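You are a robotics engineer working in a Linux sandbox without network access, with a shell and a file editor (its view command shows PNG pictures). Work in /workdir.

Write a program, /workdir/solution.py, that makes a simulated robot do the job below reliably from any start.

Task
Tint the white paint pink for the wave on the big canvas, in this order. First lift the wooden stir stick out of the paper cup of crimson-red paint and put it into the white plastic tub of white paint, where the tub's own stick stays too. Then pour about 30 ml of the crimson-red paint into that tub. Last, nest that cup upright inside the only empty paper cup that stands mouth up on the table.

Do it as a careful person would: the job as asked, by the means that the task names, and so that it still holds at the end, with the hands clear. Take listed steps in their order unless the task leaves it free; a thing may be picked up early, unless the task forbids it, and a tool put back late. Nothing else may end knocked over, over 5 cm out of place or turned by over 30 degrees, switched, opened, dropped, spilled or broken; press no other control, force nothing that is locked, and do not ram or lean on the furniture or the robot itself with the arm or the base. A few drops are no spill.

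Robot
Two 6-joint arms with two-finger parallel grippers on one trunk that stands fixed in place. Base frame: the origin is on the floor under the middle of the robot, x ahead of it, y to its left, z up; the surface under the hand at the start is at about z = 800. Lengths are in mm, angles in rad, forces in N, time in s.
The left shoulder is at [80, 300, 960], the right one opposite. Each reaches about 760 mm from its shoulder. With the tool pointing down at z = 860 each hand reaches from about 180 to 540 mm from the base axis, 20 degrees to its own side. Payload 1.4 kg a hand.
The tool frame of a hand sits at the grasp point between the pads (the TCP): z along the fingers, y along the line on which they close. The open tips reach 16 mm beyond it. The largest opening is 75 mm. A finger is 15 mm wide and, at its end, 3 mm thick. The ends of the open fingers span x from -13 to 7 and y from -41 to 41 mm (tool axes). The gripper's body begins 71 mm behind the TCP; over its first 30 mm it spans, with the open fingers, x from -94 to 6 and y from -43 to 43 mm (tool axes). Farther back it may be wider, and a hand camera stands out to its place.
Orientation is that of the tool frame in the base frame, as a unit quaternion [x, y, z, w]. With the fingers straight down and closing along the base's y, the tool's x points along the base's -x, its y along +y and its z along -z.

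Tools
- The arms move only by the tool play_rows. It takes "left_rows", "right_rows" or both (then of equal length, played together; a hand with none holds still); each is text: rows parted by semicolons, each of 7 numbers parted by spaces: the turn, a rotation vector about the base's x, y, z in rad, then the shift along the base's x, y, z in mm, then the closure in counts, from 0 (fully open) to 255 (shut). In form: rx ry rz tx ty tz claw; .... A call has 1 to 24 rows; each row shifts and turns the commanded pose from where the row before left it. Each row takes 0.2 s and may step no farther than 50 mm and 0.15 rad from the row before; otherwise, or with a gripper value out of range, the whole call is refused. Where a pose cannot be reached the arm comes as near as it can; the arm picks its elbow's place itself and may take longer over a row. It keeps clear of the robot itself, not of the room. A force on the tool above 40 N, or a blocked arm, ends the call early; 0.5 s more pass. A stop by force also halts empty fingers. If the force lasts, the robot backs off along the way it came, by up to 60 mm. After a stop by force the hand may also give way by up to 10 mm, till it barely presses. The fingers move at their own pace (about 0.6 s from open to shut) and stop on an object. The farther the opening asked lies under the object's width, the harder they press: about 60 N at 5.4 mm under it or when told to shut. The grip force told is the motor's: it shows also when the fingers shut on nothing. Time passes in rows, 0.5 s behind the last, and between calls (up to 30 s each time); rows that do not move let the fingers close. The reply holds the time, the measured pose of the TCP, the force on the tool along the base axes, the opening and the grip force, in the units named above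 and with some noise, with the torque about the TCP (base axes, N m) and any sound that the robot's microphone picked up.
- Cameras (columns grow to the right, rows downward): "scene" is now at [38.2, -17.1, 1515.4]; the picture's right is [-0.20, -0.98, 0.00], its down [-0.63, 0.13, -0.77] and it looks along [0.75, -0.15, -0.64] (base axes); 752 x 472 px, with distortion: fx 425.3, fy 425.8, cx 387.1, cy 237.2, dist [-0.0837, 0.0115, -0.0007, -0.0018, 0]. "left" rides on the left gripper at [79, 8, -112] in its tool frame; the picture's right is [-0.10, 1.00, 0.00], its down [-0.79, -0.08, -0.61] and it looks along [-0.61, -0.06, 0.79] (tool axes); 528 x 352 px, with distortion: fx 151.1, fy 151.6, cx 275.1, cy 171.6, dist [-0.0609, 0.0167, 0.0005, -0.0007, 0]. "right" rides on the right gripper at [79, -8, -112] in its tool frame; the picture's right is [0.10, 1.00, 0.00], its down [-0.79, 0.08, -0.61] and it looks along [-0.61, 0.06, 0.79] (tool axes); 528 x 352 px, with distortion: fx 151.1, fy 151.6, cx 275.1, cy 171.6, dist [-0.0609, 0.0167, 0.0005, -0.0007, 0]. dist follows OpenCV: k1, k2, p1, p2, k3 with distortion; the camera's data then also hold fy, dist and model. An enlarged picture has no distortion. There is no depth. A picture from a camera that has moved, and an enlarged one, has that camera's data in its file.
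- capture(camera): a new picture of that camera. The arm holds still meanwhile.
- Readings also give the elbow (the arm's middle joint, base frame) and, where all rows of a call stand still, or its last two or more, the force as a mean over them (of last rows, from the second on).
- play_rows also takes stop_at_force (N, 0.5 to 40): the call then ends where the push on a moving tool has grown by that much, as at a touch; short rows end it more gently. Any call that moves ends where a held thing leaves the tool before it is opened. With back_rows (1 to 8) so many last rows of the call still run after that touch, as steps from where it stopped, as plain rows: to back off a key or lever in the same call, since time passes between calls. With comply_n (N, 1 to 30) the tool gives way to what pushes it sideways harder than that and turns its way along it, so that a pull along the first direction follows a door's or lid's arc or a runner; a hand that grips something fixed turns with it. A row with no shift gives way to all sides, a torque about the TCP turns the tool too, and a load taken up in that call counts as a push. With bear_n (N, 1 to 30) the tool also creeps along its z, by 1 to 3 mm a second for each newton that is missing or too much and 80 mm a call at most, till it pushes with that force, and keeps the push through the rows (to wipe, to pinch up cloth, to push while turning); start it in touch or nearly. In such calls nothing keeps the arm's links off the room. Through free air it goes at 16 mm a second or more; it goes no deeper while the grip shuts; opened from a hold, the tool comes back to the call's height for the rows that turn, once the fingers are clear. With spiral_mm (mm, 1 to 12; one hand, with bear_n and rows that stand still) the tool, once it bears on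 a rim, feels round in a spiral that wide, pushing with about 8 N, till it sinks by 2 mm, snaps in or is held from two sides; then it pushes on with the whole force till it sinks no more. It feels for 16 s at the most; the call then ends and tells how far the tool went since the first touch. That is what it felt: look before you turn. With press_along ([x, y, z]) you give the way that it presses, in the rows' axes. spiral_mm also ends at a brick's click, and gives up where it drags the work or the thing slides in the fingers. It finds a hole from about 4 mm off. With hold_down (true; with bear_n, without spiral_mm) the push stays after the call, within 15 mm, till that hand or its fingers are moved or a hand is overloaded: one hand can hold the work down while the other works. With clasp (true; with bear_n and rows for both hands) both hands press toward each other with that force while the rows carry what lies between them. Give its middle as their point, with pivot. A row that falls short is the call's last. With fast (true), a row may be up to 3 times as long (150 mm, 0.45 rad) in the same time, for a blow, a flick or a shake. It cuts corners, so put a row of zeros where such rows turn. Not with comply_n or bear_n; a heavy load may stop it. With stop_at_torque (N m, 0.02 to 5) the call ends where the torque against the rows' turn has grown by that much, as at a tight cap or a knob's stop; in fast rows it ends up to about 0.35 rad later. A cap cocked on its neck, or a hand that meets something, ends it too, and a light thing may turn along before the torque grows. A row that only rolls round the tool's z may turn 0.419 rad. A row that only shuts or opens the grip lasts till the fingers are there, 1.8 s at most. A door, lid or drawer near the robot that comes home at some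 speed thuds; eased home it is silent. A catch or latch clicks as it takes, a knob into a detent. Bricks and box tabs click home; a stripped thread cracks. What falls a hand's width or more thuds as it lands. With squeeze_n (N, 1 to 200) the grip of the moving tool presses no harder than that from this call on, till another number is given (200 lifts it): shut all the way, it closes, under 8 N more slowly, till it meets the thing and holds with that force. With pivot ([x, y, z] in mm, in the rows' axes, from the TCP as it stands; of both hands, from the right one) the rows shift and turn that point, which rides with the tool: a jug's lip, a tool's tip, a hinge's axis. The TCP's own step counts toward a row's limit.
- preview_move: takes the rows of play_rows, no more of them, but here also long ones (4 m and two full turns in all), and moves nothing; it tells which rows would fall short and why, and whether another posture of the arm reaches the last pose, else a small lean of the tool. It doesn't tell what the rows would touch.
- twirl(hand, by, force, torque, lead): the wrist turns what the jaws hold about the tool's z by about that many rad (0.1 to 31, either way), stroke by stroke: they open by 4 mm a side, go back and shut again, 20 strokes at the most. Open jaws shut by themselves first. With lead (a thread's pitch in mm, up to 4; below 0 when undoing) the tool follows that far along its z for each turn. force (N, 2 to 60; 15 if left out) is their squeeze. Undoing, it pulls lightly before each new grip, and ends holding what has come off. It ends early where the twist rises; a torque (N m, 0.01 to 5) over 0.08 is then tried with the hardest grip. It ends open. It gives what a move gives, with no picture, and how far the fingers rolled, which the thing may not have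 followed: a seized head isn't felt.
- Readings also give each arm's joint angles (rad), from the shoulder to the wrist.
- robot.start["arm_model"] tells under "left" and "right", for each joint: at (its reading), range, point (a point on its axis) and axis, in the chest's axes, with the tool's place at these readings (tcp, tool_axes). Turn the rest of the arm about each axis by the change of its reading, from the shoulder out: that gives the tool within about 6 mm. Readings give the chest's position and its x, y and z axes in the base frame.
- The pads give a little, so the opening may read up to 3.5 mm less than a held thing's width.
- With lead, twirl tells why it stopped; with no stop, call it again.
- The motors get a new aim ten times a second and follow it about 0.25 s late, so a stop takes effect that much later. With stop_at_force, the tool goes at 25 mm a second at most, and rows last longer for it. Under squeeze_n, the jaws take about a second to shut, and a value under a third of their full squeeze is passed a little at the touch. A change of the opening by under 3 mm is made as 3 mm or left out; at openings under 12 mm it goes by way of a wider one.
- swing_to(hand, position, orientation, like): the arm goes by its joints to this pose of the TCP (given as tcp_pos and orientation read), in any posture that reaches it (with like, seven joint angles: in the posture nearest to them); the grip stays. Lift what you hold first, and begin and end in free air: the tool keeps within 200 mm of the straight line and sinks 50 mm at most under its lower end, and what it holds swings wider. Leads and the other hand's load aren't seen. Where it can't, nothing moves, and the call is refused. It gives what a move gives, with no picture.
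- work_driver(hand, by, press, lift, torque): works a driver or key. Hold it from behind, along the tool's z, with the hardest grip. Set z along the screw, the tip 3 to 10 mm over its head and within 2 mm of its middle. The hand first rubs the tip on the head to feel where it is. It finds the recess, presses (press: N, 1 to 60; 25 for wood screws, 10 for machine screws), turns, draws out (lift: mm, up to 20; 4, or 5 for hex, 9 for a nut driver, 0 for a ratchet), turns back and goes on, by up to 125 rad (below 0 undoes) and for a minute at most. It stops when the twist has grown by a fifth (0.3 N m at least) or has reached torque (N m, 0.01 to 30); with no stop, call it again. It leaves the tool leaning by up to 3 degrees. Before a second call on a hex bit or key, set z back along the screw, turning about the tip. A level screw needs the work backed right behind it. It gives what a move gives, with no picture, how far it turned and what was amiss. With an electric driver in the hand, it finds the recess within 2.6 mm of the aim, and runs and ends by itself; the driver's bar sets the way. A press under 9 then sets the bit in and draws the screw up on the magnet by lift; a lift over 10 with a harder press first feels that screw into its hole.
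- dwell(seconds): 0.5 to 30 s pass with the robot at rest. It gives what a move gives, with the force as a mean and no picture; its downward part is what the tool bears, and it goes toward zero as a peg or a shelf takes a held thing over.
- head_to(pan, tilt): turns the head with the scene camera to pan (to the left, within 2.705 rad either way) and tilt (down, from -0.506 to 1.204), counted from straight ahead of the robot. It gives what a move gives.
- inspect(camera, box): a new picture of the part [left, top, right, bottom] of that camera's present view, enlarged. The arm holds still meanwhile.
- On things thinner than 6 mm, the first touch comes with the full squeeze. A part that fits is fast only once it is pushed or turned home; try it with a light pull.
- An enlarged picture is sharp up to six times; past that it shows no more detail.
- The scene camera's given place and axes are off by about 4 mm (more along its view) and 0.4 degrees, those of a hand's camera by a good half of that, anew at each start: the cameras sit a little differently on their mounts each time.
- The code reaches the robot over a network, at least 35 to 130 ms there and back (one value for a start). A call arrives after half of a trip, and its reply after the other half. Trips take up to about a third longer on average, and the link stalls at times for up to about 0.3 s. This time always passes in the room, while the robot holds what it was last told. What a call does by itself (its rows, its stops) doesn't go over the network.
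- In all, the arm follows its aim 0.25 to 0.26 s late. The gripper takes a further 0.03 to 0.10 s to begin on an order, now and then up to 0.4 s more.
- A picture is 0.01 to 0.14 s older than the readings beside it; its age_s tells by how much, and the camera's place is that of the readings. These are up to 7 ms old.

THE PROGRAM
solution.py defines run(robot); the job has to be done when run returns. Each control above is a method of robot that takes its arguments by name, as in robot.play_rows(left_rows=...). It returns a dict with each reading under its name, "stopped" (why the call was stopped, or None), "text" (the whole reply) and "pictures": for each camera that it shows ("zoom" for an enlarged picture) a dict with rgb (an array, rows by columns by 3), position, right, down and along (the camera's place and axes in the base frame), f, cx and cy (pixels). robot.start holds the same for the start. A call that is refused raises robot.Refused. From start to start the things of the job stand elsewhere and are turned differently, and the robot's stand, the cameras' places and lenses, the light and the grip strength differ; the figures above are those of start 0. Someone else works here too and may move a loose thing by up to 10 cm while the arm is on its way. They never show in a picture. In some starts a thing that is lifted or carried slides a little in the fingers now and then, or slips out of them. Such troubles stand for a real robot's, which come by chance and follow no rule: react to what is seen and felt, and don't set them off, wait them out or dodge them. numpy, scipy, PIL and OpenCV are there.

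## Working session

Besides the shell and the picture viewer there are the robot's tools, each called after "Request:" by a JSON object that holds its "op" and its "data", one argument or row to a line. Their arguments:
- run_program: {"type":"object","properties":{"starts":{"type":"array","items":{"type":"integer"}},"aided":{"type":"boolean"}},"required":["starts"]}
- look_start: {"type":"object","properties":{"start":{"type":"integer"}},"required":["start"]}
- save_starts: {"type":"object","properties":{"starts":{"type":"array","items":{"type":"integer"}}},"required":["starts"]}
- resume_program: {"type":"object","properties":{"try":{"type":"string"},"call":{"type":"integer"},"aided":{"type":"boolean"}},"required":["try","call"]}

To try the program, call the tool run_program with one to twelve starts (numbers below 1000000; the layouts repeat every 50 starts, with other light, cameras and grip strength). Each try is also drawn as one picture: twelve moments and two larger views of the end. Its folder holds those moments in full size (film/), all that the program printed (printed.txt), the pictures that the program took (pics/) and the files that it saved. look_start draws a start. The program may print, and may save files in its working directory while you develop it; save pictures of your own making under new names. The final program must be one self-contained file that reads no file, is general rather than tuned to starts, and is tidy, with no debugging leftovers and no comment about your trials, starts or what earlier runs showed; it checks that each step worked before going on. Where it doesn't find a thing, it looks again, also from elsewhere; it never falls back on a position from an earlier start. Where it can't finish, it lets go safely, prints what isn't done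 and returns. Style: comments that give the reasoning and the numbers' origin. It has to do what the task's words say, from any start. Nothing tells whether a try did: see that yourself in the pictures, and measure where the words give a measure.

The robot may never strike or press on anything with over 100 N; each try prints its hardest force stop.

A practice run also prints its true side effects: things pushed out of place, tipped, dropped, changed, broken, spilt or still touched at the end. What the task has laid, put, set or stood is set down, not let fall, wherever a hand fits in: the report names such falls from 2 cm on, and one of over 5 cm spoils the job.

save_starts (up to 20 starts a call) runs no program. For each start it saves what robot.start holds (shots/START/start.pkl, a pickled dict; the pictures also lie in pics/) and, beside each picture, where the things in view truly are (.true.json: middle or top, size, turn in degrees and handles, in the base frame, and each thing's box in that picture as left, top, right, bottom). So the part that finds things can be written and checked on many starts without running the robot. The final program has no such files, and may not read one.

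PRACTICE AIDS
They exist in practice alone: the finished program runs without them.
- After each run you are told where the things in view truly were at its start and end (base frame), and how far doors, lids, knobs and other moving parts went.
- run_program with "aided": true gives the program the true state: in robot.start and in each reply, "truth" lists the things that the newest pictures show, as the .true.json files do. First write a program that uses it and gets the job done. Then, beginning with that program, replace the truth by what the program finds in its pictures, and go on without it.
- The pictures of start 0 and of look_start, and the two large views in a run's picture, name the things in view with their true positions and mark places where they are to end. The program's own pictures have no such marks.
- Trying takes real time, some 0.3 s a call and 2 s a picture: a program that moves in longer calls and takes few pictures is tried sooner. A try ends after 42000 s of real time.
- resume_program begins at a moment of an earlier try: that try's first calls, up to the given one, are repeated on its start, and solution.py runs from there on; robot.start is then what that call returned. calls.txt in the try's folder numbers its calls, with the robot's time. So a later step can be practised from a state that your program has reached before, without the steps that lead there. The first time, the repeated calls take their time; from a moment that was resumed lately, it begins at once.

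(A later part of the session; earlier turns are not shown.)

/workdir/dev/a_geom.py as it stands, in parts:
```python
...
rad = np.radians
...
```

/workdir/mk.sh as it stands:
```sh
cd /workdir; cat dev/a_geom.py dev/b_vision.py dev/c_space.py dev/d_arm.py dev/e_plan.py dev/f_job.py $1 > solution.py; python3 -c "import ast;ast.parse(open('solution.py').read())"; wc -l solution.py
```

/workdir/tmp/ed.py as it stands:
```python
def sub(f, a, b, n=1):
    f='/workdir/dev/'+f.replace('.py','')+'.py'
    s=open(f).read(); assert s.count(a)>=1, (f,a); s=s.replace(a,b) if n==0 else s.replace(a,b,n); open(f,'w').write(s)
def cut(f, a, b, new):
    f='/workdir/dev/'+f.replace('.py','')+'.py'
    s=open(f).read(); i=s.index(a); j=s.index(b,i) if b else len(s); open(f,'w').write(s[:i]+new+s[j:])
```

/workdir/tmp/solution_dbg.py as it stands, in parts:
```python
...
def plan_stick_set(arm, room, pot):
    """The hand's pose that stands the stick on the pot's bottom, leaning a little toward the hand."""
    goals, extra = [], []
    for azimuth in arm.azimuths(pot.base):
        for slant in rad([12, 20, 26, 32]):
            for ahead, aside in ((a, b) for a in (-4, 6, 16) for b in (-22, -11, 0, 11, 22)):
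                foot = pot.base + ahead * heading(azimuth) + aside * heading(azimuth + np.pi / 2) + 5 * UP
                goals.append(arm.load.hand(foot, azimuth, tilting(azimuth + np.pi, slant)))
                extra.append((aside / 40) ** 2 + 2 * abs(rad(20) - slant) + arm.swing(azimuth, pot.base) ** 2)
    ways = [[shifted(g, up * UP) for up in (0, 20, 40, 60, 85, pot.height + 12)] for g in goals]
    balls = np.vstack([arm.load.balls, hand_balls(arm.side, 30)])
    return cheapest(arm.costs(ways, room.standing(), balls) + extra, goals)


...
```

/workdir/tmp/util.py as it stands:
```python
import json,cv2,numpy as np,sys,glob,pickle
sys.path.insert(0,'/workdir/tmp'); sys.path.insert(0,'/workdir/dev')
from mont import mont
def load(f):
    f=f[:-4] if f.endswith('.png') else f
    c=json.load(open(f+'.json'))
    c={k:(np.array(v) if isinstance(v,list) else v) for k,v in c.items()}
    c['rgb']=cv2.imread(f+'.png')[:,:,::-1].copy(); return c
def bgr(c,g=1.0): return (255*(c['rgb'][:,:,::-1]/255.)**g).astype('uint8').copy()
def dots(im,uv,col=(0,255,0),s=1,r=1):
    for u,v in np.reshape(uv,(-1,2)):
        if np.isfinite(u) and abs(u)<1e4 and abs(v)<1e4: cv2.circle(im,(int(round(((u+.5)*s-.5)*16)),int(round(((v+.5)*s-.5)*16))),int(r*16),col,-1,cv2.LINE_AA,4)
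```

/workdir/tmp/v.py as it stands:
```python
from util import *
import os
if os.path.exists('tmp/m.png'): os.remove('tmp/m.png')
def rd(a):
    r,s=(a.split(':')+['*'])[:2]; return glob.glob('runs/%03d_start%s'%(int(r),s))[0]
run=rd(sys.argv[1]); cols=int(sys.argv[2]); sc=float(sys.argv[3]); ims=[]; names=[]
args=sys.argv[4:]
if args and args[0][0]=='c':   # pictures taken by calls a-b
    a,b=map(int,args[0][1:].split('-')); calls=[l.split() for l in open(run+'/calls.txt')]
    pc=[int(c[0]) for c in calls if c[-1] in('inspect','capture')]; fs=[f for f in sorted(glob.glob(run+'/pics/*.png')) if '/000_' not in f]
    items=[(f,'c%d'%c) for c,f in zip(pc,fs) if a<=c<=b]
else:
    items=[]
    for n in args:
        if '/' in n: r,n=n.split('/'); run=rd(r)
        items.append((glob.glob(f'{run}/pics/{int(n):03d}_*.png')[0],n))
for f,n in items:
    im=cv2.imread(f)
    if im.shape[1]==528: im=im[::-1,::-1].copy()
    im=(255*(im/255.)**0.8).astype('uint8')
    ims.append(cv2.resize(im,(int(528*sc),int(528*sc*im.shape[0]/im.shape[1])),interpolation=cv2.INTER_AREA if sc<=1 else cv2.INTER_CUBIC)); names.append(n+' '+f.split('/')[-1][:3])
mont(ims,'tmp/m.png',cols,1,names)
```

```bash
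cd /workdir && grep -v NOTE runs/039_start170/log.txt | cut -c1-230 | awk '$1>=14 && $1<=75' | grep -v "weak"; python3 tmp/v.py 039:170 2 1.0 c30-39; grep -h "load stick" runs/03[7-9]*/log.txt | awk '{print}' | cut -c1-70 | sort -k6 | awk 'NR%3==0' | head -40
```

```text
 15 reach l [ 597.8   18.7 1027.7] az-32 p20 miss [ 1.5 -0.   0.3] tw [-0.2 -0.5  0.3] lead [-1.2  0.  -0.3] slack 94
 18   sight [-4.6 -8.7 24.2] ax [-2.9  2. ] off [ 15.1   1.4 -13.5] twist [2.  2.9 0. ] tcp-base [-138.1   98.   214.6]
 20 reach l [670.7 -26.8 964.9] az-32 p20 miss [ 0.9 -0.9  1.3] tw [-0.2 -0.3  0. ] lead [ 0.8 -0.7  2.7] slack 55
 22   sight [1.1 1.7 1.3] ax [0.1 0. ] off [ 13.6  -0.3 -14.9] twist [2.  2.7 0. ] tcp-base [-82.5  48.5 164.9]
 25 reach l [697.9 -42.7 916.1] az-32 p20 miss [ 1.8  2.1 -1.2] tw [0.4 0.4 0.4] lead [0.6 0.6 0.2] slack 33
 27   sight [ 2.5  3.1 -0. ] ax [-0.2 -0.1] off [ 11.6  -3.3 -14.7] twist [ 1.9  3.  -0. ] tcp-base [-54.9  34.3 115.5]
 29 reach l [703.4 -45.4 905.5] az-32 p20 miss [ 1.7 -0.5  0.9] tw [-0.  -0.1 -0.1] lead [0.6 0.6 0.2] slack 28
 31   sight [-0.1  0.7  0.2] ax [ 0.1 -0. ] off [ 11.5  -3.9 -15.1] twist [ 1.9  2.9 -0. ] tcp-base [-47.4  31.7 106.3]
 35 reach l [703.4 -45.6 904.5] az-32 p20 miss [-1.1 -0.  -2.1] tw [-0.1  0.4 -0.1] lead [-0.1 -1.3  4.2] slack 31
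 37 shut l 14.7 [703.1 -45.6 903.4] az-32 p20
 38    TRUTH magenta stir stick [705.0, -48.0, 972.0] 148.0 54 [911.0, 1033.0]
 39   load stick [ 64.1   2.8 103.1] [ -0.6 -65. ] w 14.7
 39 TROUBLE 39 no clear way into the tub pot
 40 shut l 14.7 [ 681.1  -32.3 1007.6] az-32 p19
 42    TRUTH magenta stir stick [707.0, -48.0, 1009.0] 148.0 53 [948.0, 1070.0]
 43    TRUTH magenta stir stick [508.0, 193.0, 1012.0] 141.0 79 [938.0, 1086.0]
 44    TRUTH magenta stir stick [308.0, 422.0, 1027.0] 26.0 103 [953.0, 1100.0]
 45    TRUTH magenta stir stick [307.0, 425.0, 1000.0] 25.0 103 [927.0, 1074.0]
 45 reach l [ 320.  430. 1040.] az10 p65 miss [-0.1  1.   1.9] tw [ 0.2 -0.1 -0.3] lead [-0.  -2.1  2.7] slack 71
 51 survey [('other', [839.0, -20.0], [184.0], 28.7, 0), ('red', [752.0, -78.0], [], 37.6, 0), ('empty', [779.0, 103.0], [], 20.8, 0), ('other', [967.0, -42.0], [166.0], 41.3, 0), ('tub', [567.0, -140.0], [110.0], 64.8, 205)]
 52   load stick [ 69.4   0.5 105.5] [  0.3 -60.2] w 14.7
 53    TRUTH magenta stir stick [306.0, 425.0, 1030.0] 25.0 103 [956.0, 1103.0]
 54    TRUTH magenta stir stick [382.0, 200.0, 1025.0] 103.0 87 [949.0, 1100.0]
 55    TRUTH magenta stir stick [457.0, -38.0, 1020.0] 134.0 72 [949.0, 1092.0]
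 55 reach l [ 446.8  -28.7 1061. ] az-51 p34 miss [-0.  -1.1  1.4] tw [-0.5  0.1  0.2] lead [ 0.  -1.2  1.5] slack 111
 58   sight [ -5.3 -11.4  -4.2] ax [1.3 0.4] off [ 10.7   5.7 -12.7] twist [2.3 1.6 0. ] tcp-base [-121.   119.9  264.9]
 59   load stick [ 55.7  -0.1 119.4] [  0.4 -60.2] w 14.7
 60    TRUTH magenta stir stick [536.0, -146.0, 1010.0] 132.0 73 [938.0, 1082.0]
 61    TRUTH magenta stir stick [538.0, -148.0, 992.0] 132.0 73 [919.0, 1064.0]
 61 reach l [ 528.6 -129.7 1041.7] az-51 p34 miss [-0.5 -0.8 -2.7] tw [ 0.1  0.  -0.1] lead [ 0.  -1.2  1.5] slack 15
 62    TRUTH magenta stir stick [537.0, -148.0, 945.0] 132.0 73 [873.0, 1017.0]
 62 reach l [ 528.6 -129.7  994.7] az-51 p34 miss [-0.3 -0.5 -2.7] tw [ 0.1  0.  -0.1] lead [ 0.  -1.2  1.5] slack 37
 64   sight [2.9 1.2 0.7] ax [-0.3  0.8] off [  8.8   1.9 -13.1] twist [3.1 1.9 0. ] tcp-base [-40.5   6.3 191.6]
 65    TRUTH magenta stir stick [538.0, -146.0, 877.0] 131.0 72 [805.0, 948.0]
 65 reach l [ 528.6 -129.7  921.7] az-51 p34 miss [-0.4 -0.6 -0.4] tw [ 0.  -0.2  0.2] lead [ 0.  -1.2  1.5] slack 68
 65 release stick [ 571.6 -182.2  808.3] tilt 26.1
 66    TRUTH magenta stir stick [542.0, -133.0, 863.0] 119.0 53 [803.0, 923.0]
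 68 reach l [ 320.  430. 1040.] az10 p45 miss [ 0.5 -0.1 -0.5] tw [ 0.3  0.  -0.1] lead [0. 0. 0.] slack 144
 74 survey [('other', [839.0, -20.0], [184.0], 28.5, 0), ('red', [752.0, -78.0], [], 37.8, 0), ('empty', [779.0, 103.0], [], 20.8, 0), ('other', [967.0, -42.0], [166.0], 41.4, 0), ('tub', [566.0, -140.0], [138.0, 108.0], 63.6, 348
 74 survey [('other', [839.0, -20.0], [184.0], 28.5, 0), ('red', [752.0, -78.0], [], 37.8, 0), ('empty', [779.0, 103.0], [], 20.8, 0), ('other', [967.0, -42.0], [166.0], 41.4, 0), ('tub', [566.0, -140.0], [138.0, 108.0], 63.6, 348
 74 survey [('other', [839.0, -20.0], [184.0], 28.5, 0), ('red', [752.0, -78.0], [], 37.8, 0), ('empty', [779.0, 103.0], [], 20.8, 0), ('other', [967.0, -42.0], [166.0], 41.4, 0), ('tub', [566.0, -140.0], [138.0, 108.0], 63.6, 348
 38   load stick [ 67.   -0.9 103.6] [  0.6 -61.9] w 14.4
 35   load stick [ 71.3   0.  105.4] [  0. -57.] w 14.5
 36   load stick [ 75.3   0.2 102.1] [  0.5 -59.1] w 14.6
 42   load stick [ 63.7   0.4 114. ] [ -0.4 -59.6] w 14.7
 37   load stick [ 64.3   0.8 108.1] [ -0.  -63.1] w 14.6
 38   load stick [ 68.9   1.2 107.2] [  0.1 -60.7] w 14.5
 39   load stick [ 64.1   2.8 103.1] [ -0.6 -65. ] w 14.7
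 45   load stick [ 60.4  -0.2 115.1] [ -0.1 -57.7] w 14.8
 35   load stick [ 61.9  -0.4 107.8] [  0.1 -63. ] w 14.7
 41   load stick [ 71.4  -0.5 108.1] [ -0.  -55.5] w 14.5
 36   load stick [ 69.2  -0.6 107.9] [  0.5 -60.1] w 14.7
 44   load stick [ 56.7  -0.8 113.8] [ -0.  -55.8] w 14.7
 47   load stick [ 67.9  -1.1 114.6] [  0.4 -56.4] w 14.4
 37   load stick [ 58.1  -1.2 111.7] [  0.4 -61. ] w 14.7
 41   load stick [ 77.2  -1.6 105.3] [  0.3 -50.4] w 14.4
 43   load stick [ 57.3  -1.7 116.5] [  0.2 -57.2] w 14.7
 42   load stick [ 62.8  -1.8 115.5] [  0.1 -57.9] w 14.3
 45   load stick [ 74.8  -2.2 110.9] [  0.5 -52.9] w 14.5
 35   load stick [77.1 -1.1 99.4] [  0.9 -58.3] w 14.4
```

View /workdir/tmp/m.png

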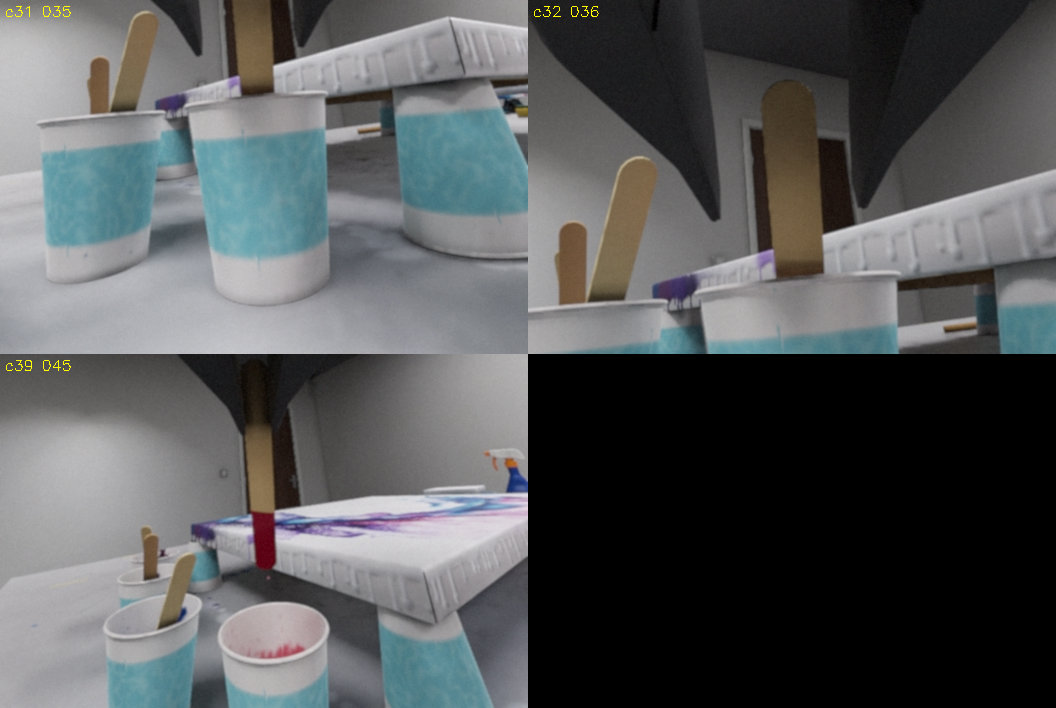

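```bash
cd /workdir/tmp && python3 - <<'EOF'
from ed import *
sub('e_plan', 'rad([12, 20, 26, 32])', 'rad([12, 20, 26, 32, 38])')
sub('e_plan', 'for a in (-4, 6, 16)', 'for a in (-4, 6, 16, 26)')
sub('e_plan', 'extra.append((aside / 40) ** 2 + 2 * abs', 'extra.append((aside / 40) ** 2 + (ahead / 60) ** 2 + 2 * abs')
EOF
cd ..; sh mk.sh dev/z_dbg.py; cat tmp/mockall.sh; cat tmp/mock.py | head -150; time python3 tmp/mock.py 2 38
```

```text
1660 solution.py
cd /workdir; export OMP_NUM_THREADS=1 OPENBLAS_NUM_THREADS=1
python3 tmp/mock.py $(seq 0 2 39) > tmp/mk_a.txt 2>&1 & python3 tmp/mock.py $(seq 1 2 39) > tmp/mk_b.txt 2>&1; wait; sort -n tmp/mk_a.txt tmp/mk_b.txt > tmp/mk.txt
# the whole job on a perfect kinematic robot: reports reach, gaps and how much each sight would show
from util import *
import time,os
for _f in ('a_geom','b_vision','c_space','d_arm','e_plan','f_job'): exec(open(f'/workdir/dev/{_f}.py').read())
np.set_printoptions(suppress=True,precision=0,linewidth=200)
D=lambda a:round(float(np.degrees(a)))
def ap(g): return 'az%d p%d'%(D(bearing(g[1][:,2])),D(np.arcsin(-g[1][2,2])))
ref=load('runs/009_start14/pics/006_scene.png'); cl=clutter_map(ref,np.array([460,-135,800.]))
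W={}; O=[]; V=os.environ.get('V')
def say(x): O.append(x); V and print('    ',x)
class Fake:
    class Refused(Exception): pass
    def __init__(s,start): s.start=start
    def head_to(s,**k): pass
def world(s,rng):
    T=json.load(open(glob.glob(f'shots/{s}/pics/*scene.true.json')[0]))['things']; t={x['name']:x for x in T}
    f=lambda n:np.array([*t[n]['centre'][:2],800.]); red=f('magenta paint cup'); e=np.r_[rng.normal(4,4),rng.normal(0,3),0]
    W.clear(); W.update(canvas=(red*[1,1,0]+[140,-378,0]+e,0.),clutter=np.roll(cl,np.round((red[:2]+e[:2]-[643,-73])/3).astype(int),(0,1)),rng=rng,level=63.7,e=e)
    W['pots']=[[k,b+e,list(rad(l))] for k,b,l in (('red',red,[148]),('empty',f('empty paper cup'),[]),('tub',f('white paint tub'),[109]),('other',red+[86,57,0],[186]),('other',red+[212,36,0],[190]))]
    if os.environ.get('MOVE'):
        i=rng.integers(0,3)
        for _ in range(200):
            b=W['pots'][i][1]+rng.uniform(40,100)*heading(rng.uniform(0,7)); r=60 if i==2 else 37
            if to_rectangle(b,*W['canvas'],CANVAS_SIZE)>r and all(np.linalg.norm(b-p[1])>r+(62 if p[0]=='tub' else 40) for j,p in enumerate(W['pots']) if j!=i) and W['clutter'][tuple(np.round((b-MAP[0,0])[:2]/3).astype(int))]>r-10:
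                say('move %s %s'%(W['pots'][i][0],(b-W['pots'][i][1])[:2])); W['pots'][i][1]=b; break
def _room(s,robot,canvas=None):
    s.canvas,s.clutter,s.pots=W['canvas'],W['clutter'],[]
    for k,b,l in W['pots']:
        if k!='held': p=Pot(k,b); p.leans=list(l); p.seen=b; p.level=W['level'] if k=='tub' else 42; p.wood=100*len(l); s.pots.append(p)
Room.__init__=_room
Room.zoom=lambda s,p:(None,p.base,1)
tub_level=lambda v,b:W['level']
fit_stick=lambda v,f,t,*a:(f,t,1)
Arm.against_friction=lambda s,p,a,b:p
Arm.calibrate=lambda s:None
Arm.look=lambda s,*a:None
Arm.rest=lambda s,t=1:None
def _play(s,cmds,**o):
    sl=s.kinematics.slack(cmds); where=sys._getframe(1)
    while where.f_code.co_name in ('go','reach','travel','_play'): where=where.f_back
    ln=where.f_lineno; where=where.f_code.co_name
    if sl.min()<-8: say('SLACK %.0f in %s:%d'%(sl.min(),where,ln))
    room=W['job'].room
    if room:
        poses=[(p+s.offset,s.twist@a) for p,a in cmds]; near=min(room.pots,key=lambda p:np.linalg.norm((p.base-poses[-1][0])[:2]))
        g=clearance(room.everything(near if where in('take_stick','take_cup','lower_into','let_go','open','stand_stick') else None),poses,hand_balls(s.side,s.width if s.load else s.opening)).min()
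        if g<0: say('GAP %.0f in %s:%d'%(g,where,ln))
        if s.load and where not in('take_stick','lower_into','stand_stick'):
            g=clearance(room.standing(),poses,s.load.balls).min()
            if g<0: say('LOADGAP %.0f in %s:%d'%(g,where,ln))
    s.read=s.command=cmds[-1]
Arm.play=_play
def _shut(s):
    if not s.load: s.width=14.5 if s.opening<50 else 58.
Arm.shut=_shut
_g=Arm.grasp
def _grasp(s,kind,f,a):
    _g(s,kind,f,a); say('%s %s %s'%(kind,s.side[0],ap(s.pose)))
    if kind=='cup': W['pots'][0][0]='held'
    else: W['pots'][0][2]=[]
Arm.grasp=_grasp
_o=Arm.open
def _open(s,o):
    if s.load:
        f,a=s.load.place(s.pose)
        if s.load.kind=='stick': W['pots'][2][2].append(bearing(a)); say('set '+ap(s.pose))
        elif f[2]>815: W['pots'][1][0]='nested red'; say('nest %s h%.0f sl%d'%(ap(s.pose),f[2]-800,D(np.arccos(min(a[2],1)))))
        else: W['pots'][0][:2]='red',f*[1,1,0]+[0,0,800]; say('down %s'%(f[:2]))
    _o(s,o)
Arm.open=_open
def _sight(s,arm,pot,within=15,needed=True):
    sh=pot.share_shown(arm.view_from(arm.pose,s.room.standing(pot)))
    if sh<0.40: say('SH%.2f %s z%.0f'%(sh,sys._getframe(1).f_code.co_name[:5],arm.pose[0][2]))
    r=W['rng']; k=arm.side
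    if k not in W: W[k]=(r.normal(0,4,3)+W['e'],r.normal(0,rad(1.3),3)*[1,1,0])
    out=heading(bearing(arm.pose[0]-arm.kinematics.swivel)); far=np.linalg.norm((arm.pose[0]-arm.kinematics.swivel)[:2])/700
    arm.offset=W[k][0]+r.normal(0,1.5,3)-8*far*UP; arm.twist=turn(W[k][1]+rad(1.5)*far*np.cross(UP,out))
Job.sight=_sight
def _cl(s,arm):
    if os.environ.get('SLIDE') and W['rng'].random()<0.2:
        l=arm.load; t=turn([0,rad(W['rng'].uniform(-10,10)),0]); ax=t@l.axis; f=t@l.foot-W['rng'].uniform(0,4)*ax
        arm.load=Load(l.kind,(np.zeros(3),np.eye(3)),f,ax); say('slide')
Job.check_load=_cl
def _t(s,arm,tub,pose,tilt,last):
    arm.go(*[pose(t) for t in np.linspace(tilt,last,5)]); W['level']=67.5
    p=plan_pour(arm,s.room,last)[1]; say('pour az%d as%d m%d'%(D(p[0]),D(p[1]-p[0]),p[2]) if p else 'pour'); return last
Job.meter=_t
_ji=Job.__init__
def _j(s,r): _ji(s,r); W['job']=s
Job.__init__=_j
_ti=Trouble.__init__
def _tinit(s,*a):
    f=sys._getframe(1); n=[]
    while f and len(n)<4: n.append('%s:%d'%(f.f_code.co_name,f.f_lineno)); f=f.f_back
    if 'reach so' in a[0]:
        k=sys._getframe(1).f_locals['knots']; km=sys._getframe(1).f_locals['self'].kinematics
        say('@'+'<'.join(n)+str([(p[0],ap(p)) for p in k[-1:]])+str(km.slack(k))+str(np.degrees(km.solve(k[-1:])[0])))
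    _ti(s,*a)
Trouble.__init__=_tinit
import builtins
if __name__=='__main__':
    seed=int(os.environ.get('SEED',0)); pr=builtins.print
    for s in map(int,sys.argv[1:]):
        O.clear(); t0=time.time(); world(s,np.random.default_rng([s,seed]))
        print=lambda *a:(pr(*a) if V else O.append(' '.join(map(str,a)).upper()))
        run(Fake(pickle.load(open(f'shots/{s}/start.pkl','rb'))))
        o=[x for i,x in enumerate(O) if x not in O[:i] and not x.startswith('DONE')]
        pr(s,'; '.join(o),'%.0fs'%(time.time()-t0),flush=True)Traceback (most recent call last):
  File "/workdir/tmp/mock.py", line 106, in <module>
    run(Fake(pickle.load(open(f'shots/{s}/start.pkl','rb'))))
    ~~~^^^^^^^^^^^^^^^^^^^^^^^^^^^^^^^^^^^^^^^^^^^^^^^^^^^^^^
  File "<string>", line 361, in run
  File "<string>", line 117, in attempt
  File "<string>", line 183, in move_stick
  File "<string>", line 148, in take_stick
  File "<string>", line 65, in arrive
  File "<string>", line 97, in confirm
  File "<string>", line 131, in on_table
  File "<string>", line 104, in project
TypeError: 'NoneType' object is not subscriptable

real	0m1.056s
user	0m1.090s
sys	0m0.127s
```

```bash
cd /workdir && sed -i 's/^Room.zoom=.*/Room.zoom=lambda s,p:(None,p.base,1)\non_table=lambda v,b:b/' tmp/mock.py && time sh tmp/mockall.sh; cat tmp/mk.txt | cut -c1-220
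```

```text
0 stick l az-32 p20; set az-62 p35; cup r az-12 p28; down [678. -63.]; cup l az-42 p19; pour az-47 as80 m18; nest az-21 p18 h27 sl1 33s
1 stick l az-32 p25; set az-64 p40; cup l az-12 p19; pour az-44 as-80 m18; nest az7 p19 h27 sl0 16s
2 stick l az-32 p20; set az-67 p35; cup r az-15 p19; pour az14 as80 m18; nest az20 p16 h27 sl3 14s
3 stick l az-32 p25; set az-65 p40; cup l az-12 p19; pour az-50 as-80 m18; nest az2 p19 h27 sl0 11s
4 stick l az-32 p25; set az-57 p40; cup l az-12 p24; pour az-47 as80 m18; nest az-7 p24 h28 sl0 11s
5 stick l az-32 p25; set az-56 p40; cup l az-12 p24; pour az-41 as-80 m18; nest az-17 p24 h27 sl0 11s
6 stick l az-32 p25; set az-56 p40; cup l az-8 p28; pour az-46 as-80 m18; nest az15 p28 h32 sl0 13s
7 stick l az-32 p25; set az-57 p40; cup l az-11 p28; pour az-47 as-80 m18; nest az-5 p28 h33 sl0 16s
8 stick l az-32 p25; set az-57 p40; cup l az-8 p28; pour az-52 as80 m18; nest az4 p28 h28 sl0 15s
9 stick l az-32 p25; set az-64 p40; cup r az-16 p24; pour az20 as80 m18; nest az39 p24 h31 sl0 11s
10 stick l az-32 p25; set az-64 p40; cup l az-13 p19; pour az-44 as-80 m18; nest az-5 p13 h27 sl6 12s
11 stick l az-32 p25; set az-63 p40; cup l az-12 p19; pour az-43 as-80 m18; nest az-9 p19 h27 sl0 12s
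12 stick l az-32 p25; set az-61 p40; cup l az-8 p28; pour az-51 as80 m18; nest az-6 p28 h30 sl0 12s
13 stick l az-32 p25; set az-64 p40; cup l az-13 p19; pour az-44 as-80 m18; nest az-8 p19 h27 sl0 12s
14 stick l az-32 p25; set az-57 p40; cup l az-9 p28; pour az-47 as-80 m18; nest az-18 p28 h33 sl0 13s
15 stick l az-32 p20; set az-62 p35; cup r az-12 p28; down [671. -66.]; cup l az-43 p19; pour az-47 as-80 m18; nest az-9 p16 h27 sl3 30s
16 stick l az-32 p25; set az-57 p40; cup l az-8 p28; pour az-47 as-80 m18; nest az12 p28 h32 sl0 12s
17 stick l az-32 p25; set az-60 p40; cup l az-7 p28; pour az-50 as80 m18; nest az3 p28 h31 sl0 13s
18 stick l az-32 p25; set az-66 p48; cup l az-8 p28; pour az-51 as80 m18; nest az-9 p28 h34 sl0 11s
19 stick l az-32 p25; set az-64 p40; cup l az-12 p19; pour az-44 as-80 m18; nest az15 p19 h27 sl0 10s
20 stick l az-32 p20; set az-46 p35; cup r az-8 p19; down [606.  -9.]; cup l az-33 p24; pour az-41 as-80 m18; nest az-5 p24 h27 sl0 25s
21 stick l az-32 p25; set az-48 p40; cup l az-15 p19; pour az-43 as80 m18; nest az-7 p19 h27 sl0 11s
22 stick l az-32 p25; set az-59 p40; cup l az-8 p28; pour az-44 as-80 m18; nest az-13 p28 h29 sl0 12s
23 stick l az-32 p25; set az-61 p40; cup l az-8 p28; pour az-51 as80 m18; nest az-18 p28 h30 sl0 14s
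24 stick l az-32 p25; set az-63 p40; cup l az-12 p19; pour az-43 as-80 m18; nest az-7 p19 h27 sl0 13s
25 stick l az-32 p25; set az-66 p48; cup l az-8 p28; pour az-51 as80 m18; nest az-40 p28 h30 sl0 13s
26 stick l az-32 p25; set az-58 p40; cup r az-12 p28; pour az21 as80 m18; nest az32 p28 h32 sl0 17s
27 stick l az-32 p25; set az-43 p48; cup l az-7 p28; pour az-43 as80 m18; nest az9 p28 h31 sl0 13s
28 stick l az-32 p25; set az-44 p48; cup l az-8 p28; pour az-44 as80 m18; nest az-14 p28 h32 sl0 14s
29 stick l az-32 p20; set az-62 p35; cup r az-11 p28; down [675. -63.]; cup l az-43 p24; pour az-47 as-80 m18; nest az-16 p24 h33 sl0 36s
30 stick l az-32 p25; set az-43 p48; cup l az-7 p28; pour az-43 as80 m18; nest az-27 p28 h33 sl0 14s
31 stick l az-32 p25; set az-44 p48; cup l az-8 p28; pour az-44 as80 m18; nest az-28 p28 h35 sl0 14s
32 stick l az-32 p25; set az-60 p40; cup l az-7 p28; pour az-50 as-80 m18; nest az-8 p28 h30 sl0 13s
33 stick l az-32 p20; set az-46 p35; cup r az-12 p19; pour az18 as80 m18; nest az28 p14 h27 sl5 12s
34 stick l az-32 p25; set az-44 p48; cup l az-8 p28; pour az-44 as80 m18; nest az10 p28 h32 sl0 15s
35 stick l az-32 p25; set az-64 p40; cup l az-12 p19; pour az-44 as-80 m18; nest az-8 p19 h28 sl0 14s
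36 stick l az-32 p25; set az-58 p40; cup l az-9 p28; pour az-48 as80 m18; nest az-8 p28 h30 sl0 14s
37 stick l az-32 p25; set az-65 p40; cup l az-12 p19; pour az-40 as80 m18; nest az-12 p12 h29 sl7 14s
38 stick l az-32 p25; set az-60 p40; cup l az-12 p19; pour az-40 as80 m18; nest az-13 p10 h33 sl9 14s
39 stick l az-32 p25; set az-66 p48; cup l az-8 p28; pour az-51 as-80 m18; nest az14 p28 h35 sl0 13s
real	4m55.845s
user	8m57.058s
sys	0m24.074s
```

Request:
{"op": "run_program", "data": {
  "starts": [53,70,52,54,62,63,64,66,67,68]
}}

```text
start 53: the program ran to its end; ended at 292 s after 199 calls; force stops 5, the hardest at 40 N; side effects: none; picture: runs/045_start53/film.png
truly, at the start (base frame, mm): magenta stir stick middle [625.0, -112.0, 867.0], turned 148.0 degrees; white paint tub middle [460.0, -185.0, 854.0], turned 90.0 degrees; magenta paint cup middle [643.0, -123.0, 839.0], turned 90.0 degrees; empty paper cup middle [759.0, 79.0, 839.0], turned -49.0 degrees; white stir stick middle [457.0, -176.0, 861.0], turned 109.0 degrees; upturned paper cup middle [604.0, -228.0, 839.0], turned -50.0 degrees; airbrush trigger middle [462.0, -35.0, 811.0], slid to -0.0 (shut 0.0, open 3.0); airbrush middle [472.0, -8.0, 808.0], turned 179.0 degrees; blue stir stick middle [708.0, -68.0, 867.0], turned -173.0 degrees; blue paint cup middle [729.0, -66.0, 839.0], turned 90.0 degrees; large wet canvas middle [800.0, -500.0, 893.0], turned 90.0 degrees
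truly, at the end (base frame, mm): magenta stir stick middle [469.0, -165.0, 865.0], turned 128.0 degrees; white paint tub middle [460.0, -185.0, 854.0], turned 90.0 degrees; magenta paint cup middle [597.0, -99.0, 839.0], turned 53.0 degrees; empty paper cup middle [750.0, 82.0, 839.0], turned -47.0 degrees; white stir stick middle [456.0, -177.0, 862.0], turned 109.0 degrees; upturned paper cup middle [604.0, -228.0, 839.0], turned -50.0 degrees
truly, parts that move: airbrush trigger slides from 0 (shut) to 3 (open) mm: -0 at the start, -0 to -0 on the way, -0 at the end; relief valve pull knob slides from 0 (shut) to 5 (open) mm: -0 at the start, -0 to -0 on the way, -0 at the end
 hand): the force on the tool passed its limit at 40 N (the readings are from after the stop); the commanded pose is now the measured one
Setback: stopped in row 3 (left hand): the force on the tool passed its limit at 40 N (the readings are from after the stop); the commanded pose is now the measured one
Setback: stopped in row 7 (left hand): the force on the tool passed its limit at 40 N (the readings are from after the stop); the commanded pose is now the measured one
Not done: the cup is not nested
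shut l 14.5 [586.4 -97.6 908.3] az-28 p25
release stick [ 475.  -181.3  808.1] tilt 20.1
shut l 59.5 [ 627.4 -119.4  864.2] az-24 p27
meter: paint 84 poured 0 tilt 65.2 (nom 65.0) true None 0 0 1 1 2 3 5 7 11 15 18 20 22 22 26 28 29 32
poured 29.9
STOPPED stopped in row 4 (left hand): the force on the tool passed its limit at 40 N (the readings are from after the stop); the commanded pose is now the measured one
TROUBLE 165 stopped in row 4 (left hand): the force on the tool passed its limit at 40 N (the readings are from after the stop); the commanded pose is now the measured one
STOPPED stopped in row 3 (left hand): the force on the tool passed its limit at 40 N (the readings are from after the stop); the commanded pose is now the measured one
TROUBLE 169 stopped in row 3 (left hand): the force on the tool passed its limit at 40 N (the readings are from after the stop); the commanded pose is now the measured one
STOPPED stopped in row 3 (left hand): the force on the tool passed its limit at 40 N (the readings are from after the stop); the commanded pose is now the measured one
TROUBLE 172 stopped in row 3 (left hand): the force on the tool passed its limit at 40 N (the readings are from after the stop); the commanded pose is now the measured one
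STOPPED stopped in row 3 (left hand): the force on the tool passed its limit at 40 N (the readings are from after the stop); the commanded pose is now the measured one
TROUBLE 175 stopped in row 3 (left hand): the force on the tool passed its limit at 40 N (the readings are from after the stop); the commanded pose is now the measured one
STOPPED stopped in row 7 (left hand): the force on the tool passed its limit at 40 N (the readings are from after the stop); the commanded pose is now the measured one
TROUBLE 178 stopped in row 7 (left hand): the force on the tool passed its limit at 40 N (the readings are from after the stop); the commanded pose is now the measured one
release cup [ 566.8 -100.4  796. ] tilt 0.4

start 70: the program ran to its end; ended at 295 s after 218 calls; force stops 0; side effects: none; picture: runs/045_start70/film.png
truly, at the start (base frame, mm): magenta stir stick middle [725.0, -62.0, 867.0], turned 148.0 degrees; white paint tub middle [560.0, -135.0, 854.0], turned 90.0 degrees; magenta paint cup middle [743.0, -73.0, 839.0], turned 90.0 degrees; empty paper cup middle [770.0, 107.0, 839.0], turned -68.0 degrees; white stir stick middle [557.0, -126.0, 861.0], turned 109.0 degrees; airbrush middle [572.0, 42.0, 808.0], turned 179.0 degrees; upturned paper cup middle [704.0, -178.0, 839.0], turned -50.0 degrees; airbrush trigger middle [562.0, 15.0, 811.0], slid to -0.0 (shut 0.0, open 3.0)
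truly, at the end (base frame, mm): magenta stir stick middle [542.0, -132.0, 863.0], turned 118.0 degrees; white paint tub middle [560.0, -135.0, 854.0], turned 90.0 degrees; magenta paint cup middle [763.0, 111.0, 869.0], turned 122.0 degrees; empty paper cup middle [763.0, 111.0, 839.0], turned -77.0 degrees; white stir stick middle [557.0, -126.0, 862.0], turned 109.0 degrees
truly, parts that move: airbrush trigger slides from 0 (shut) to 3 (open) mm: -0 at the start, -0 to -0 on the way, -0 at the end
Done: about 28 ml poured.
shut l 14.4 [709.2 -43.2 911.9] az-32 p20
release stick [ 557.5 -152.5  808.4] tilt 20.2
shut r 59.3 [747.2 -71.3 861.7] az-12 p19
release cup [633.1  -9.  797.7] tilt 2.6
shut l 59.3 [636.7  -9.8 863.4] az-37 p24
meter: paint 82 poured 0 tilt 67.1 (nom 65.7) true None 0 0 2 3 2 2 3 6 8 8 15 20 22 24 26 26 27 28 29 31 32
poured 28.4
release cup [778.2 113.  830.8] tilt 0.9

start 52: the program ran to its end; ended at 317 s after 213 calls; force stops 0; side effects: none; picture: runs/045_start52/film.png
truly, at the start (base frame, mm): magenta stir stick middle [675.0, -112.0, 867.0], turned 148.0 degrees; white paint tub middle [510.0, -185.0, 854.0], turned 90.0 degrees; magenta paint cup middle [693.0, -123.0, 839.0], turned 90.0 degrees; empty paper cup middle [715.0, 88.0, 839.0], turned 10.0 degrees; white stir stick middle [507.0, -176.0, 861.0], turned 109.0 degrees; upturned paper cup middle [654.0, -228.0, 839.0], turned -50.0 degrees; airbrush trigger middle [512.0, -35.0, 811.0], slid to -0.0 (shut 0.0, open 3.0); airbrush middle [522.0, -8.0, 808.0], turned 179.0 degrees; blue stir stick middle [758.0, -68.0, 867.0], turned -173.0 degrees
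truly, at the end (base frame, mm): magenta stir stick middle [491.0, -183.0, 863.0], turned 120.0 degrees; white paint tub middle [510.0, -185.0, 854.0], turned 90.0 degrees; magenta paint cup middle [717.0, 89.0, 870.0], turned 80.0 degrees; empty paper cup middle [717.0, 89.0, 839.0], turned 14.0 degrees; white stir stick middle [507.0, -176.0, 862.0], turned 110.0 degrees; upturned paper cup middle [654.0, -228.0, 839.0], turned -50.0 degrees
truly, parts that move: airbrush trigger slides from 0 (shut) to 3 (open) mm: -0 at the start, -0 to -0 on the way, -0 at the end
Setback: the left arm does not reach so far
Done: about 29 ml poured.
shut l 14.6 [647.  -90.5 907.2] az-32 p20
release stick [ 498.4 -212.   805.5] tilt 22.7
shut r 57.6 [ 686.2 -119.5  865.1] az-11 p28
release cup [535.2 -59.6 807.5] tilt 1.5
shut l 59.2 [533.9 -56.3 865.6] az-37 p28
meter: paint 102 poured 0 tilt 61.1 (nom 59.9) true None 0 -1 0 -2 -1 0 -1 4 5 9 11 15 15 22 23 25 28 29 30 32
TROUBLE 175 the left arm does not reach so far
poured 29.2
release cup [713.6  93.1 829.8] tilt 2.5

start 54: the program ran to its end; ended at 210 s after 161 calls; force stops 0; side effects: none; picture: runs/045_start54/film.png
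truly, at the start (base frame, mm): magenta stir stick middle [625.0, -62.0, 867.0], turned 148.0 degrees; white paint tub middle [460.0, -135.0, 854.0], turned 90.0 degrees; magenta paint cup middle [643.0, -73.0, 839.0], turned 90.0 degrees; empty paper cup middle [731.0, 101.0, 839.0], turned -25.0 degrees; white stir stick middle [457.0, -126.0, 861.0], turned 109.0 degrees; upturned paper cup middle [604.0, -178.0, 839.0], turned -50.0 degrees; airbrush middle [472.0, 42.0, 808.0], turned 179.0 degrees; airbrush trigger middle [462.0, 15.0, 811.0], slid to -0.0 (shut 0.0, open 3.0); blue stir stick middle [708.0, -18.0, 867.0], turned -173.0 degrees; large wet canvas middle [800.0, -450.0, 893.0], turned 90.0 degrees; blue paint cup middle [729.0, -16.0, 839.0], turned 90.0 degrees
truly, at the end (base frame, mm): magenta stir stick middle [439.0, -127.0, 864.0], turned 103.0 degrees; white paint tub middle [460.0, -135.0, 854.0], turned 90.0 degrees; magenta paint cup middle [728.0, 102.0, 868.0], turned 92.0 degrees; empty paper cup middle [728.0, 102.0, 839.0], turned -31.0 degrees; white stir stick middle [458.0, -126.0, 862.0], turned 108.0 degrees; upturned paper cup middle [604.0, -178.0, 839.0], turned -50.0 degrees
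truly, parts that move: airbrush trigger slides from 0 (shut) to 3 (open) mm: -0 at the start, -0 to -0 on the way, -0 at the end
Done: about 28 ml poured.
shut l 14.5 [600.9 -46.7 908.4] az-32 p25
release stick [ 442.1 -149.4  807.8] tilt 11.9
shut l 59.1 [645.8 -72.9 862.7] az-12 p24
meter: paint 96 poured 0 tilt 61.7 (nom 61.5) true None 0 2 1 2 3 3 5 10 13 17 19 20 21 23 26 29 33
poured 28.4
release cup [732.  103.3 828.7] tilt 0.5

start 62: the program ran to its end; ended at 202 s after 159 calls; force stops 0; side effects: none; picture: runs/045_start62/film.png
truly, at the start (base frame, mm): magenta stir stick middle [575.0, -62.0, 867.0], turned 148.0 degrees; white paint tub middle [410.0, -135.0, 854.0], turned 90.0 degrees; magenta paint cup middle [593.0, -73.0, 839.0], turned 90.0 degrees; empty paper cup middle [723.0, 106.0, 839.0], turned -162.0 degrees; white stir stick middle [407.0, -126.0, 861.0], turned 109.0 degrees; upturned paper cup middle [554.0, -178.0, 839.0], turned -50.0 degrees; airbrush middle [422.0, 42.0, 808.0], turned 179.0 degrees; airbrush trigger middle [412.0, 15.0, 811.0], slid to -0.0 (shut 0.0, open 3.0); large wet canvas middle [750.0, -450.0, 893.0], turned 90.0 degrees; blue stir stick middle [658.0, -18.0, 867.0], turned -173.0 degrees; blue paint cup middle [679.0, -16.0, 839.0], turned 90.0 degrees
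truly, at the end (base frame, mm): magenta stir stick middle [419.0, -115.0, 865.0], turned 130.0 degrees; white paint tub middle [410.0, -135.0, 854.0], turned 90.0 degrees; magenta paint cup middle [728.0, 108.0, 868.0], turned 98.0 degrees; empty paper cup middle [728.0, 108.0, 839.0], turned -165.0 degrees; white stir stick middle [406.0, -127.0, 862.0], turned 110.0 degrees; upturned paper cup middle [554.0, -178.0, 839.0], turned -50.0 degrees; upturned paper cup middle [554.0, -722.0, 839.0], turned -50.0 degrees
truly, parts that move: airbrush trigger slides from 0 (shut) to 3 (open) mm: -0 at the start, -0 to -0 on the way, -0 at the end; relief valve pull knob slides from 0 (shut) to 5 (open) mm: -0 at the start, -0 to -0 on the way, -0 at the end
Done: about 27 ml poured.
shut l 14.6 [551.1 -47.9 906.9] az-30 p25
release stick [ 434.9 -134.7  806.6] tilt 11.8
shut l 61.2 [595.  -71.9 863.9] az-11 p24
meter: paint 95 poured 0 tilt 62.0 (nom 61.8) true None 0 1 2 2 2 4 6 10 13 16 19 20 22 22 26 31
poured 26.8
release cup [728.4 102.5 830.1] tilt 0.4

start 63: the program ran to its end; ended at 205 s after 166 calls; force stops 0; side effects: none; picture: runs/045_start63/film.png
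truly, at the start (base frame, mm): magenta stir stick middle [675.0, -62.0, 867.0], turned 148.0 degrees; white paint tub middle [510.0, -135.0, 854.0], turned 90.0 degrees; magenta paint cup middle [693.0, -73.0, 839.0], turned 90.0 degrees; empty paper cup middle [734.0, 90.0, 839.0], turned 27.0 degrees; white stir stick middle [507.0, -126.0, 861.0], turned 109.0 degrees; upturned paper cup middle [654.0, -178.0, 839.0], turned -50.0 degrees; airbrush middle [522.0, 42.0, 808.0], turned 179.0 degrees; airbrush trigger middle [512.0, 15.0, 811.0], slid to -0.0 (shut 0.0, open 3.0)
truly, at the end (base frame, mm): magenta stir stick middle [496.0, -131.0, 863.0], turned 111.0 degrees; white paint tub middle [510.0, -135.0, 854.0], turned 90.0 degrees; magenta paint cup middle [740.0, 91.0, 869.0], turned 91.0 degrees; empty paper cup middle [740.0, 91.0, 839.0], turned 31.0 degrees; white stir stick middle [510.0, -125.0, 861.0], turned 111.0 degrees
truly, parts that move: airbrush trigger slides from 0 (shut) to 3 (open) mm: -0 at the start, -0 to -0 on the way, -0 at the end
Done: about 28 ml poured.
shut l 14.7 [647.9 -45.6 910.2] az-32 p25
release stick [ 495.7 -153.3  806.1] tilt 19.7
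shut l 59.0 [688.9 -73.9 868.6] az-13 p19
meter: paint 101 poured 0 tilt 59.0 (nom 60.3) true None 0 0 0 1 2 3 5 7 11 15 18 21 22 24 26 27 29 31
poured 28.4
release cup [732.5  86.4 829.3] tilt 0.2

start 64: the program ran to its end; ended at 213 s after 172 calls; force stops 0; side effects: none; picture: runs/045_start64/film.png
truly, at the start (base frame, mm): magenta stir stick middle [625.0, -62.0, 867.0], turned 148.0 degrees; white paint tub middle [460.0, -135.0, 854.0], turned 90.0 degrees; magenta paint cup middle [643.0, -73.0, 839.0], turned 90.0 degrees; empty paper cup middle [720.0, 80.0, 839.0], turned 161.0 degrees; white stir stick middle [457.0, -126.0, 861.0], turned 109.0 degrees; upturned paper cup middle [604.0, -178.0, 839.0], turned -50.0 degrees; airbrush middle [472.0, 42.0, 808.0], turned 179.0 degrees; airbrush trigger middle [462.0, 15.0, 811.0], slid to -0.0 (shut 0.0, open 3.0); blue stir stick middle [708.0, -18.0, 867.0], turned -173.0 degrees; large wet canvas middle [800.0, -450.0, 893.0], turned 90.0 degrees; blue paint cup middle [729.0, -16.0, 839.0], turned 90.0 degrees
truly, at the end (base frame, mm): magenta stir stick middle [441.0, -128.0, 864.0], turned 105.0 degrees; white paint tub middle [460.0, -135.0, 854.0], turned 90.0 degrees; magenta paint cup middle [720.0, 80.0, 868.0], turned 86.0 degrees; empty paper cup middle [720.0, 80.0, 839.0], turned 161.0 degrees; white stir stick middle [458.0, -126.0, 862.0], turned 108.0 degrees; upturned paper cup middle [604.0, -178.0, 839.0], turned -50.0 degrees
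truly, parts that move: airbrush trigger slides from 0 (shut) to 3 (open) mm: -0 at the start, -0 to -0 on the way, -0 at the end
Done: about 31 ml poured.
shut l 14.7 [601.5 -41.7 906.2] az-32 p25
release stick [ 443.7 -143.3  805.2] tilt 12.1
shut l 59.0 [646.5 -69.8 864.3] az-14 p24
meter: paint 90 poured 0 tilt 64.7 (nom 63.3) true None 0 1 0 1 -1 2 2 5 7 9 15 17 22 22 23 25 26 29 30 31 32
poured 31.5
release cup [725.   83.3 828.9] tilt 0.2

start 66: the program ran to its end; ended at 220 s after 172 calls; force stops 0; side effects: none; picture: runs/045_start66/film.png
truly, at the start (base frame, mm): magenta stir stick middle [625.0, -62.0, 867.0], turned 148.0 degrees; white paint tub middle [460.0, -135.0, 854.0], turned 90.0 degrees; magenta paint cup middle [643.0, -73.0, 839.0], turned 90.0 degrees; empty paper cup middle [643.0, 109.0, 839.0], turned -114.0 degrees; white stir stick middle [457.0, -126.0, 861.0], turned 109.0 degrees; upturned paper cup middle [604.0, -178.0, 839.0], turned -50.0 degrees; airbrush middle [472.0, 42.0, 808.0], turned 179.0 degrees; airbrush trigger middle [462.0, 15.0, 811.0], slid to -0.0 (shut 0.0, open 3.0); blue stir stick middle [708.0, -18.0, 867.0], turned -173.0 degrees; large wet canvas middle [800.0, -450.0, 893.0], turned 90.0 degrees; blue paint cup middle [729.0, -16.0, 839.0], turned 90.0 degrees
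truly, at the end (base frame, mm): magenta stir stick middle [446.0, -131.0, 863.0], turned 111.0 degrees; white paint tub middle [460.0, -135.0, 854.0], turned 90.0 degrees; magenta paint cup middle [644.0, 108.0, 868.0], turned 95.0 degrees; empty paper cup middle [644.0, 108.0, 839.0], turned -116.0 degrees; white stir stick middle [460.0, -125.0, 861.0], turned 111.0 degrees; upturned paper cup middle [604.0, -178.0, 839.0], turned -50.0 degrees
truly, parts that move: airbrush trigger slides from 0 (shut) to 3 (open) mm: -0 at the start, -0 to -0 on the way, -0 at the end
Done: about 31 ml poured.
shut l 14.5 [603.5 -54.8 906.9] az-32 p25
release stick [ 444.1 -152.7  807. ] tilt 12.3
shut l 59.8 [642.4 -79.9 865.4] az-12 p28
meter: paint 99 poured 0 tilt 62.1 (nom 60.8) true None 0 0 0 0 2 2 2 6 6 11 14 18 21 24 25 26 28 26 30 32
poured 31.5
release cup [646.5 102.1 827.9] tilt 0.2

start 67: the program ran to its end; ended at 207 s after 177 calls; force stops 0; side effects: none; picture: runs/045_start67/film.png
truly, at the start (base frame, mm): magenta stir stick middle [575.0, -62.0, 867.0], turned 148.0 degrees; white paint tub middle [410.0, -135.0, 854.0], turned 90.0 degrees; magenta paint cup middle [593.0, -73.0, 839.0], turned 90.0 degrees; empty paper cup middle [653.0, 113.0, 839.0], turned 144.0 degrees; white stir stick middle [407.0, -126.0, 861.0], turned 109.0 degrees; upturned paper cup middle [554.0, -178.0, 839.0], turned -50.0 degrees; airbrush middle [422.0, 42.0, 808.0], turned 179.0 degrees; airbrush trigger middle [412.0, 15.0, 811.0], slid to -0.0 (shut 0.0, open 3.0); blue stir stick middle [658.0, -18.0, 867.0], turned -173.0 degrees; large wet canvas middle [750.0, -450.0, 893.0], turned 90.0 degrees; blue paint cup middle [679.0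, -16.0, 839.0], turned 90.0 degrees
truly, at the end (base frame, mm): magenta stir stick middle [418.0, -116.0, 865.0], turned 130.0 degrees; white paint tub middle [410.0, -135.0, 854.0], turned 90.0 degrees; magenta paint cup middle [650.0, 115.0, 868.0], turned 107.0 degrees; empty paper cup middle [650.0, 115.0, 839.0], turned 137.0 degrees; white stir stick middle [406.0, -127.0, 862.0], turned 109.0 degrees; upturned paper cup middle [554.0, -178.0, 839.0], turned -50.0 degrees; upturned paper cup middle [554.0, -722.0, 839.0], turned -50.0 degrees
truly, parts that move: airbrush trigger slides from 0 (shut) to 3 (open) mm: -0 at the start, -0 to -0 on the way, -0 at the end
Done: about 42 ml poured.
shut l 14.6 [560.1 -42.2 905.7] az-30 p25
release stick [ 446.4 -133.6  809.9] tilt 12.7
shut l 61.2 [604.  -62.1 864.9] az-13 p28
meter: paint 104 poured 0 tilt 65.4 (nom 59.5) true None 0 -7 -7 -6 -5 -7 -6 1 -2 0 6 9 14 15 16 20 25 26 29 29 29 29 30 32
poured 42.3
release cup [661.9 115.3 832.1] tilt 0.9

start 68: the program ran to its end; ended at 240 s after 189 calls; force stops 0; side effects: none; picture: runs/045_start68/film.png
truly, at the start (base frame, mm): magenta stir stick middle [575.0, -62.0, 867.0], turned 148.0 degrees; white paint tub middle [410.0, -135.0, 854.0], turned 90.0 degrees; magenta paint cup middle [593.0, -73.0, 839.0], turned 90.0 degrees; empty paper cup middle [674.0, 94.0, 839.0], turned 152.0 degrees; white stir stick middle [407.0, -126.0, 861.0], turned 109.0 degrees; upturned paper cup middle [554.0, -178.0, 839.0], turned -50.0 degrees; airbrush middle [422.0, 42.0, 808.0], turned 179.0 degrees; airbrush trigger middle [412.0, 15.0, 811.0], slid to -0.0 (shut 0.0, open 3.0); large wet canvas middle [750.0, -450.0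, 893.0], turned 90.0 degrees; blue stir stick middle [658.0, -18.0, 867.0], turned -173.0 degrees; blue paint cup middle [679.0, -16.0, 839.0], turned 90.0 degrees; upturned paper cup middle [554.0, -722.0, 839.0], turned -50.0 degrees
truly, at the end (base frame, mm): magenta stir stick middle [418.0, -116.0, 865.0], turned 130.0 degrees; white paint tub middle [410.0, -135.0, 854.0], turned 90.0 degrees; magenta paint cup middle [673.0, 92.0, 868.0], turned 100.0 degrees; empty paper cup middle [673.0, 92.0, 839.0], turned 149.0 degrees; white stir stick middle [406.0, -127.0, 861.0], turned 110.0 degrees; upturned paper cup middle [554.0, -178.0, 839.0], turned -50.0 degrees; upturned paper cup middle [554.0, -722.0, 839.0], turned -50.0 degrees
truly, parts that move: airbrush trigger slides from 0 (shut) to 3 (open) mm: -0 at the start, -0 to -0 on the way, -0 at the end
Done: about 35 ml poured.
shut l 14.6 [557.3 -41.8 905.2] az-30 p25
release stick [ 444.4 -128.9  803.2] tilt 11.6
shut l 58.8 [600.8 -67.1 863.3] az-17 p28
meter: paint 108 poured 0 tilt 58.0 (nom 58.4) true None 0 -1 1 1 8 3 6 8 11 18 23 24 27 28 28 28 32
meter: paint 108 poured 24 tilt 58.0 (nom 58.4) true None 0 -1 -1 0 2 6
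poured 34.6
release cup [682.9  98.7 829.8] tilt 0.2
```

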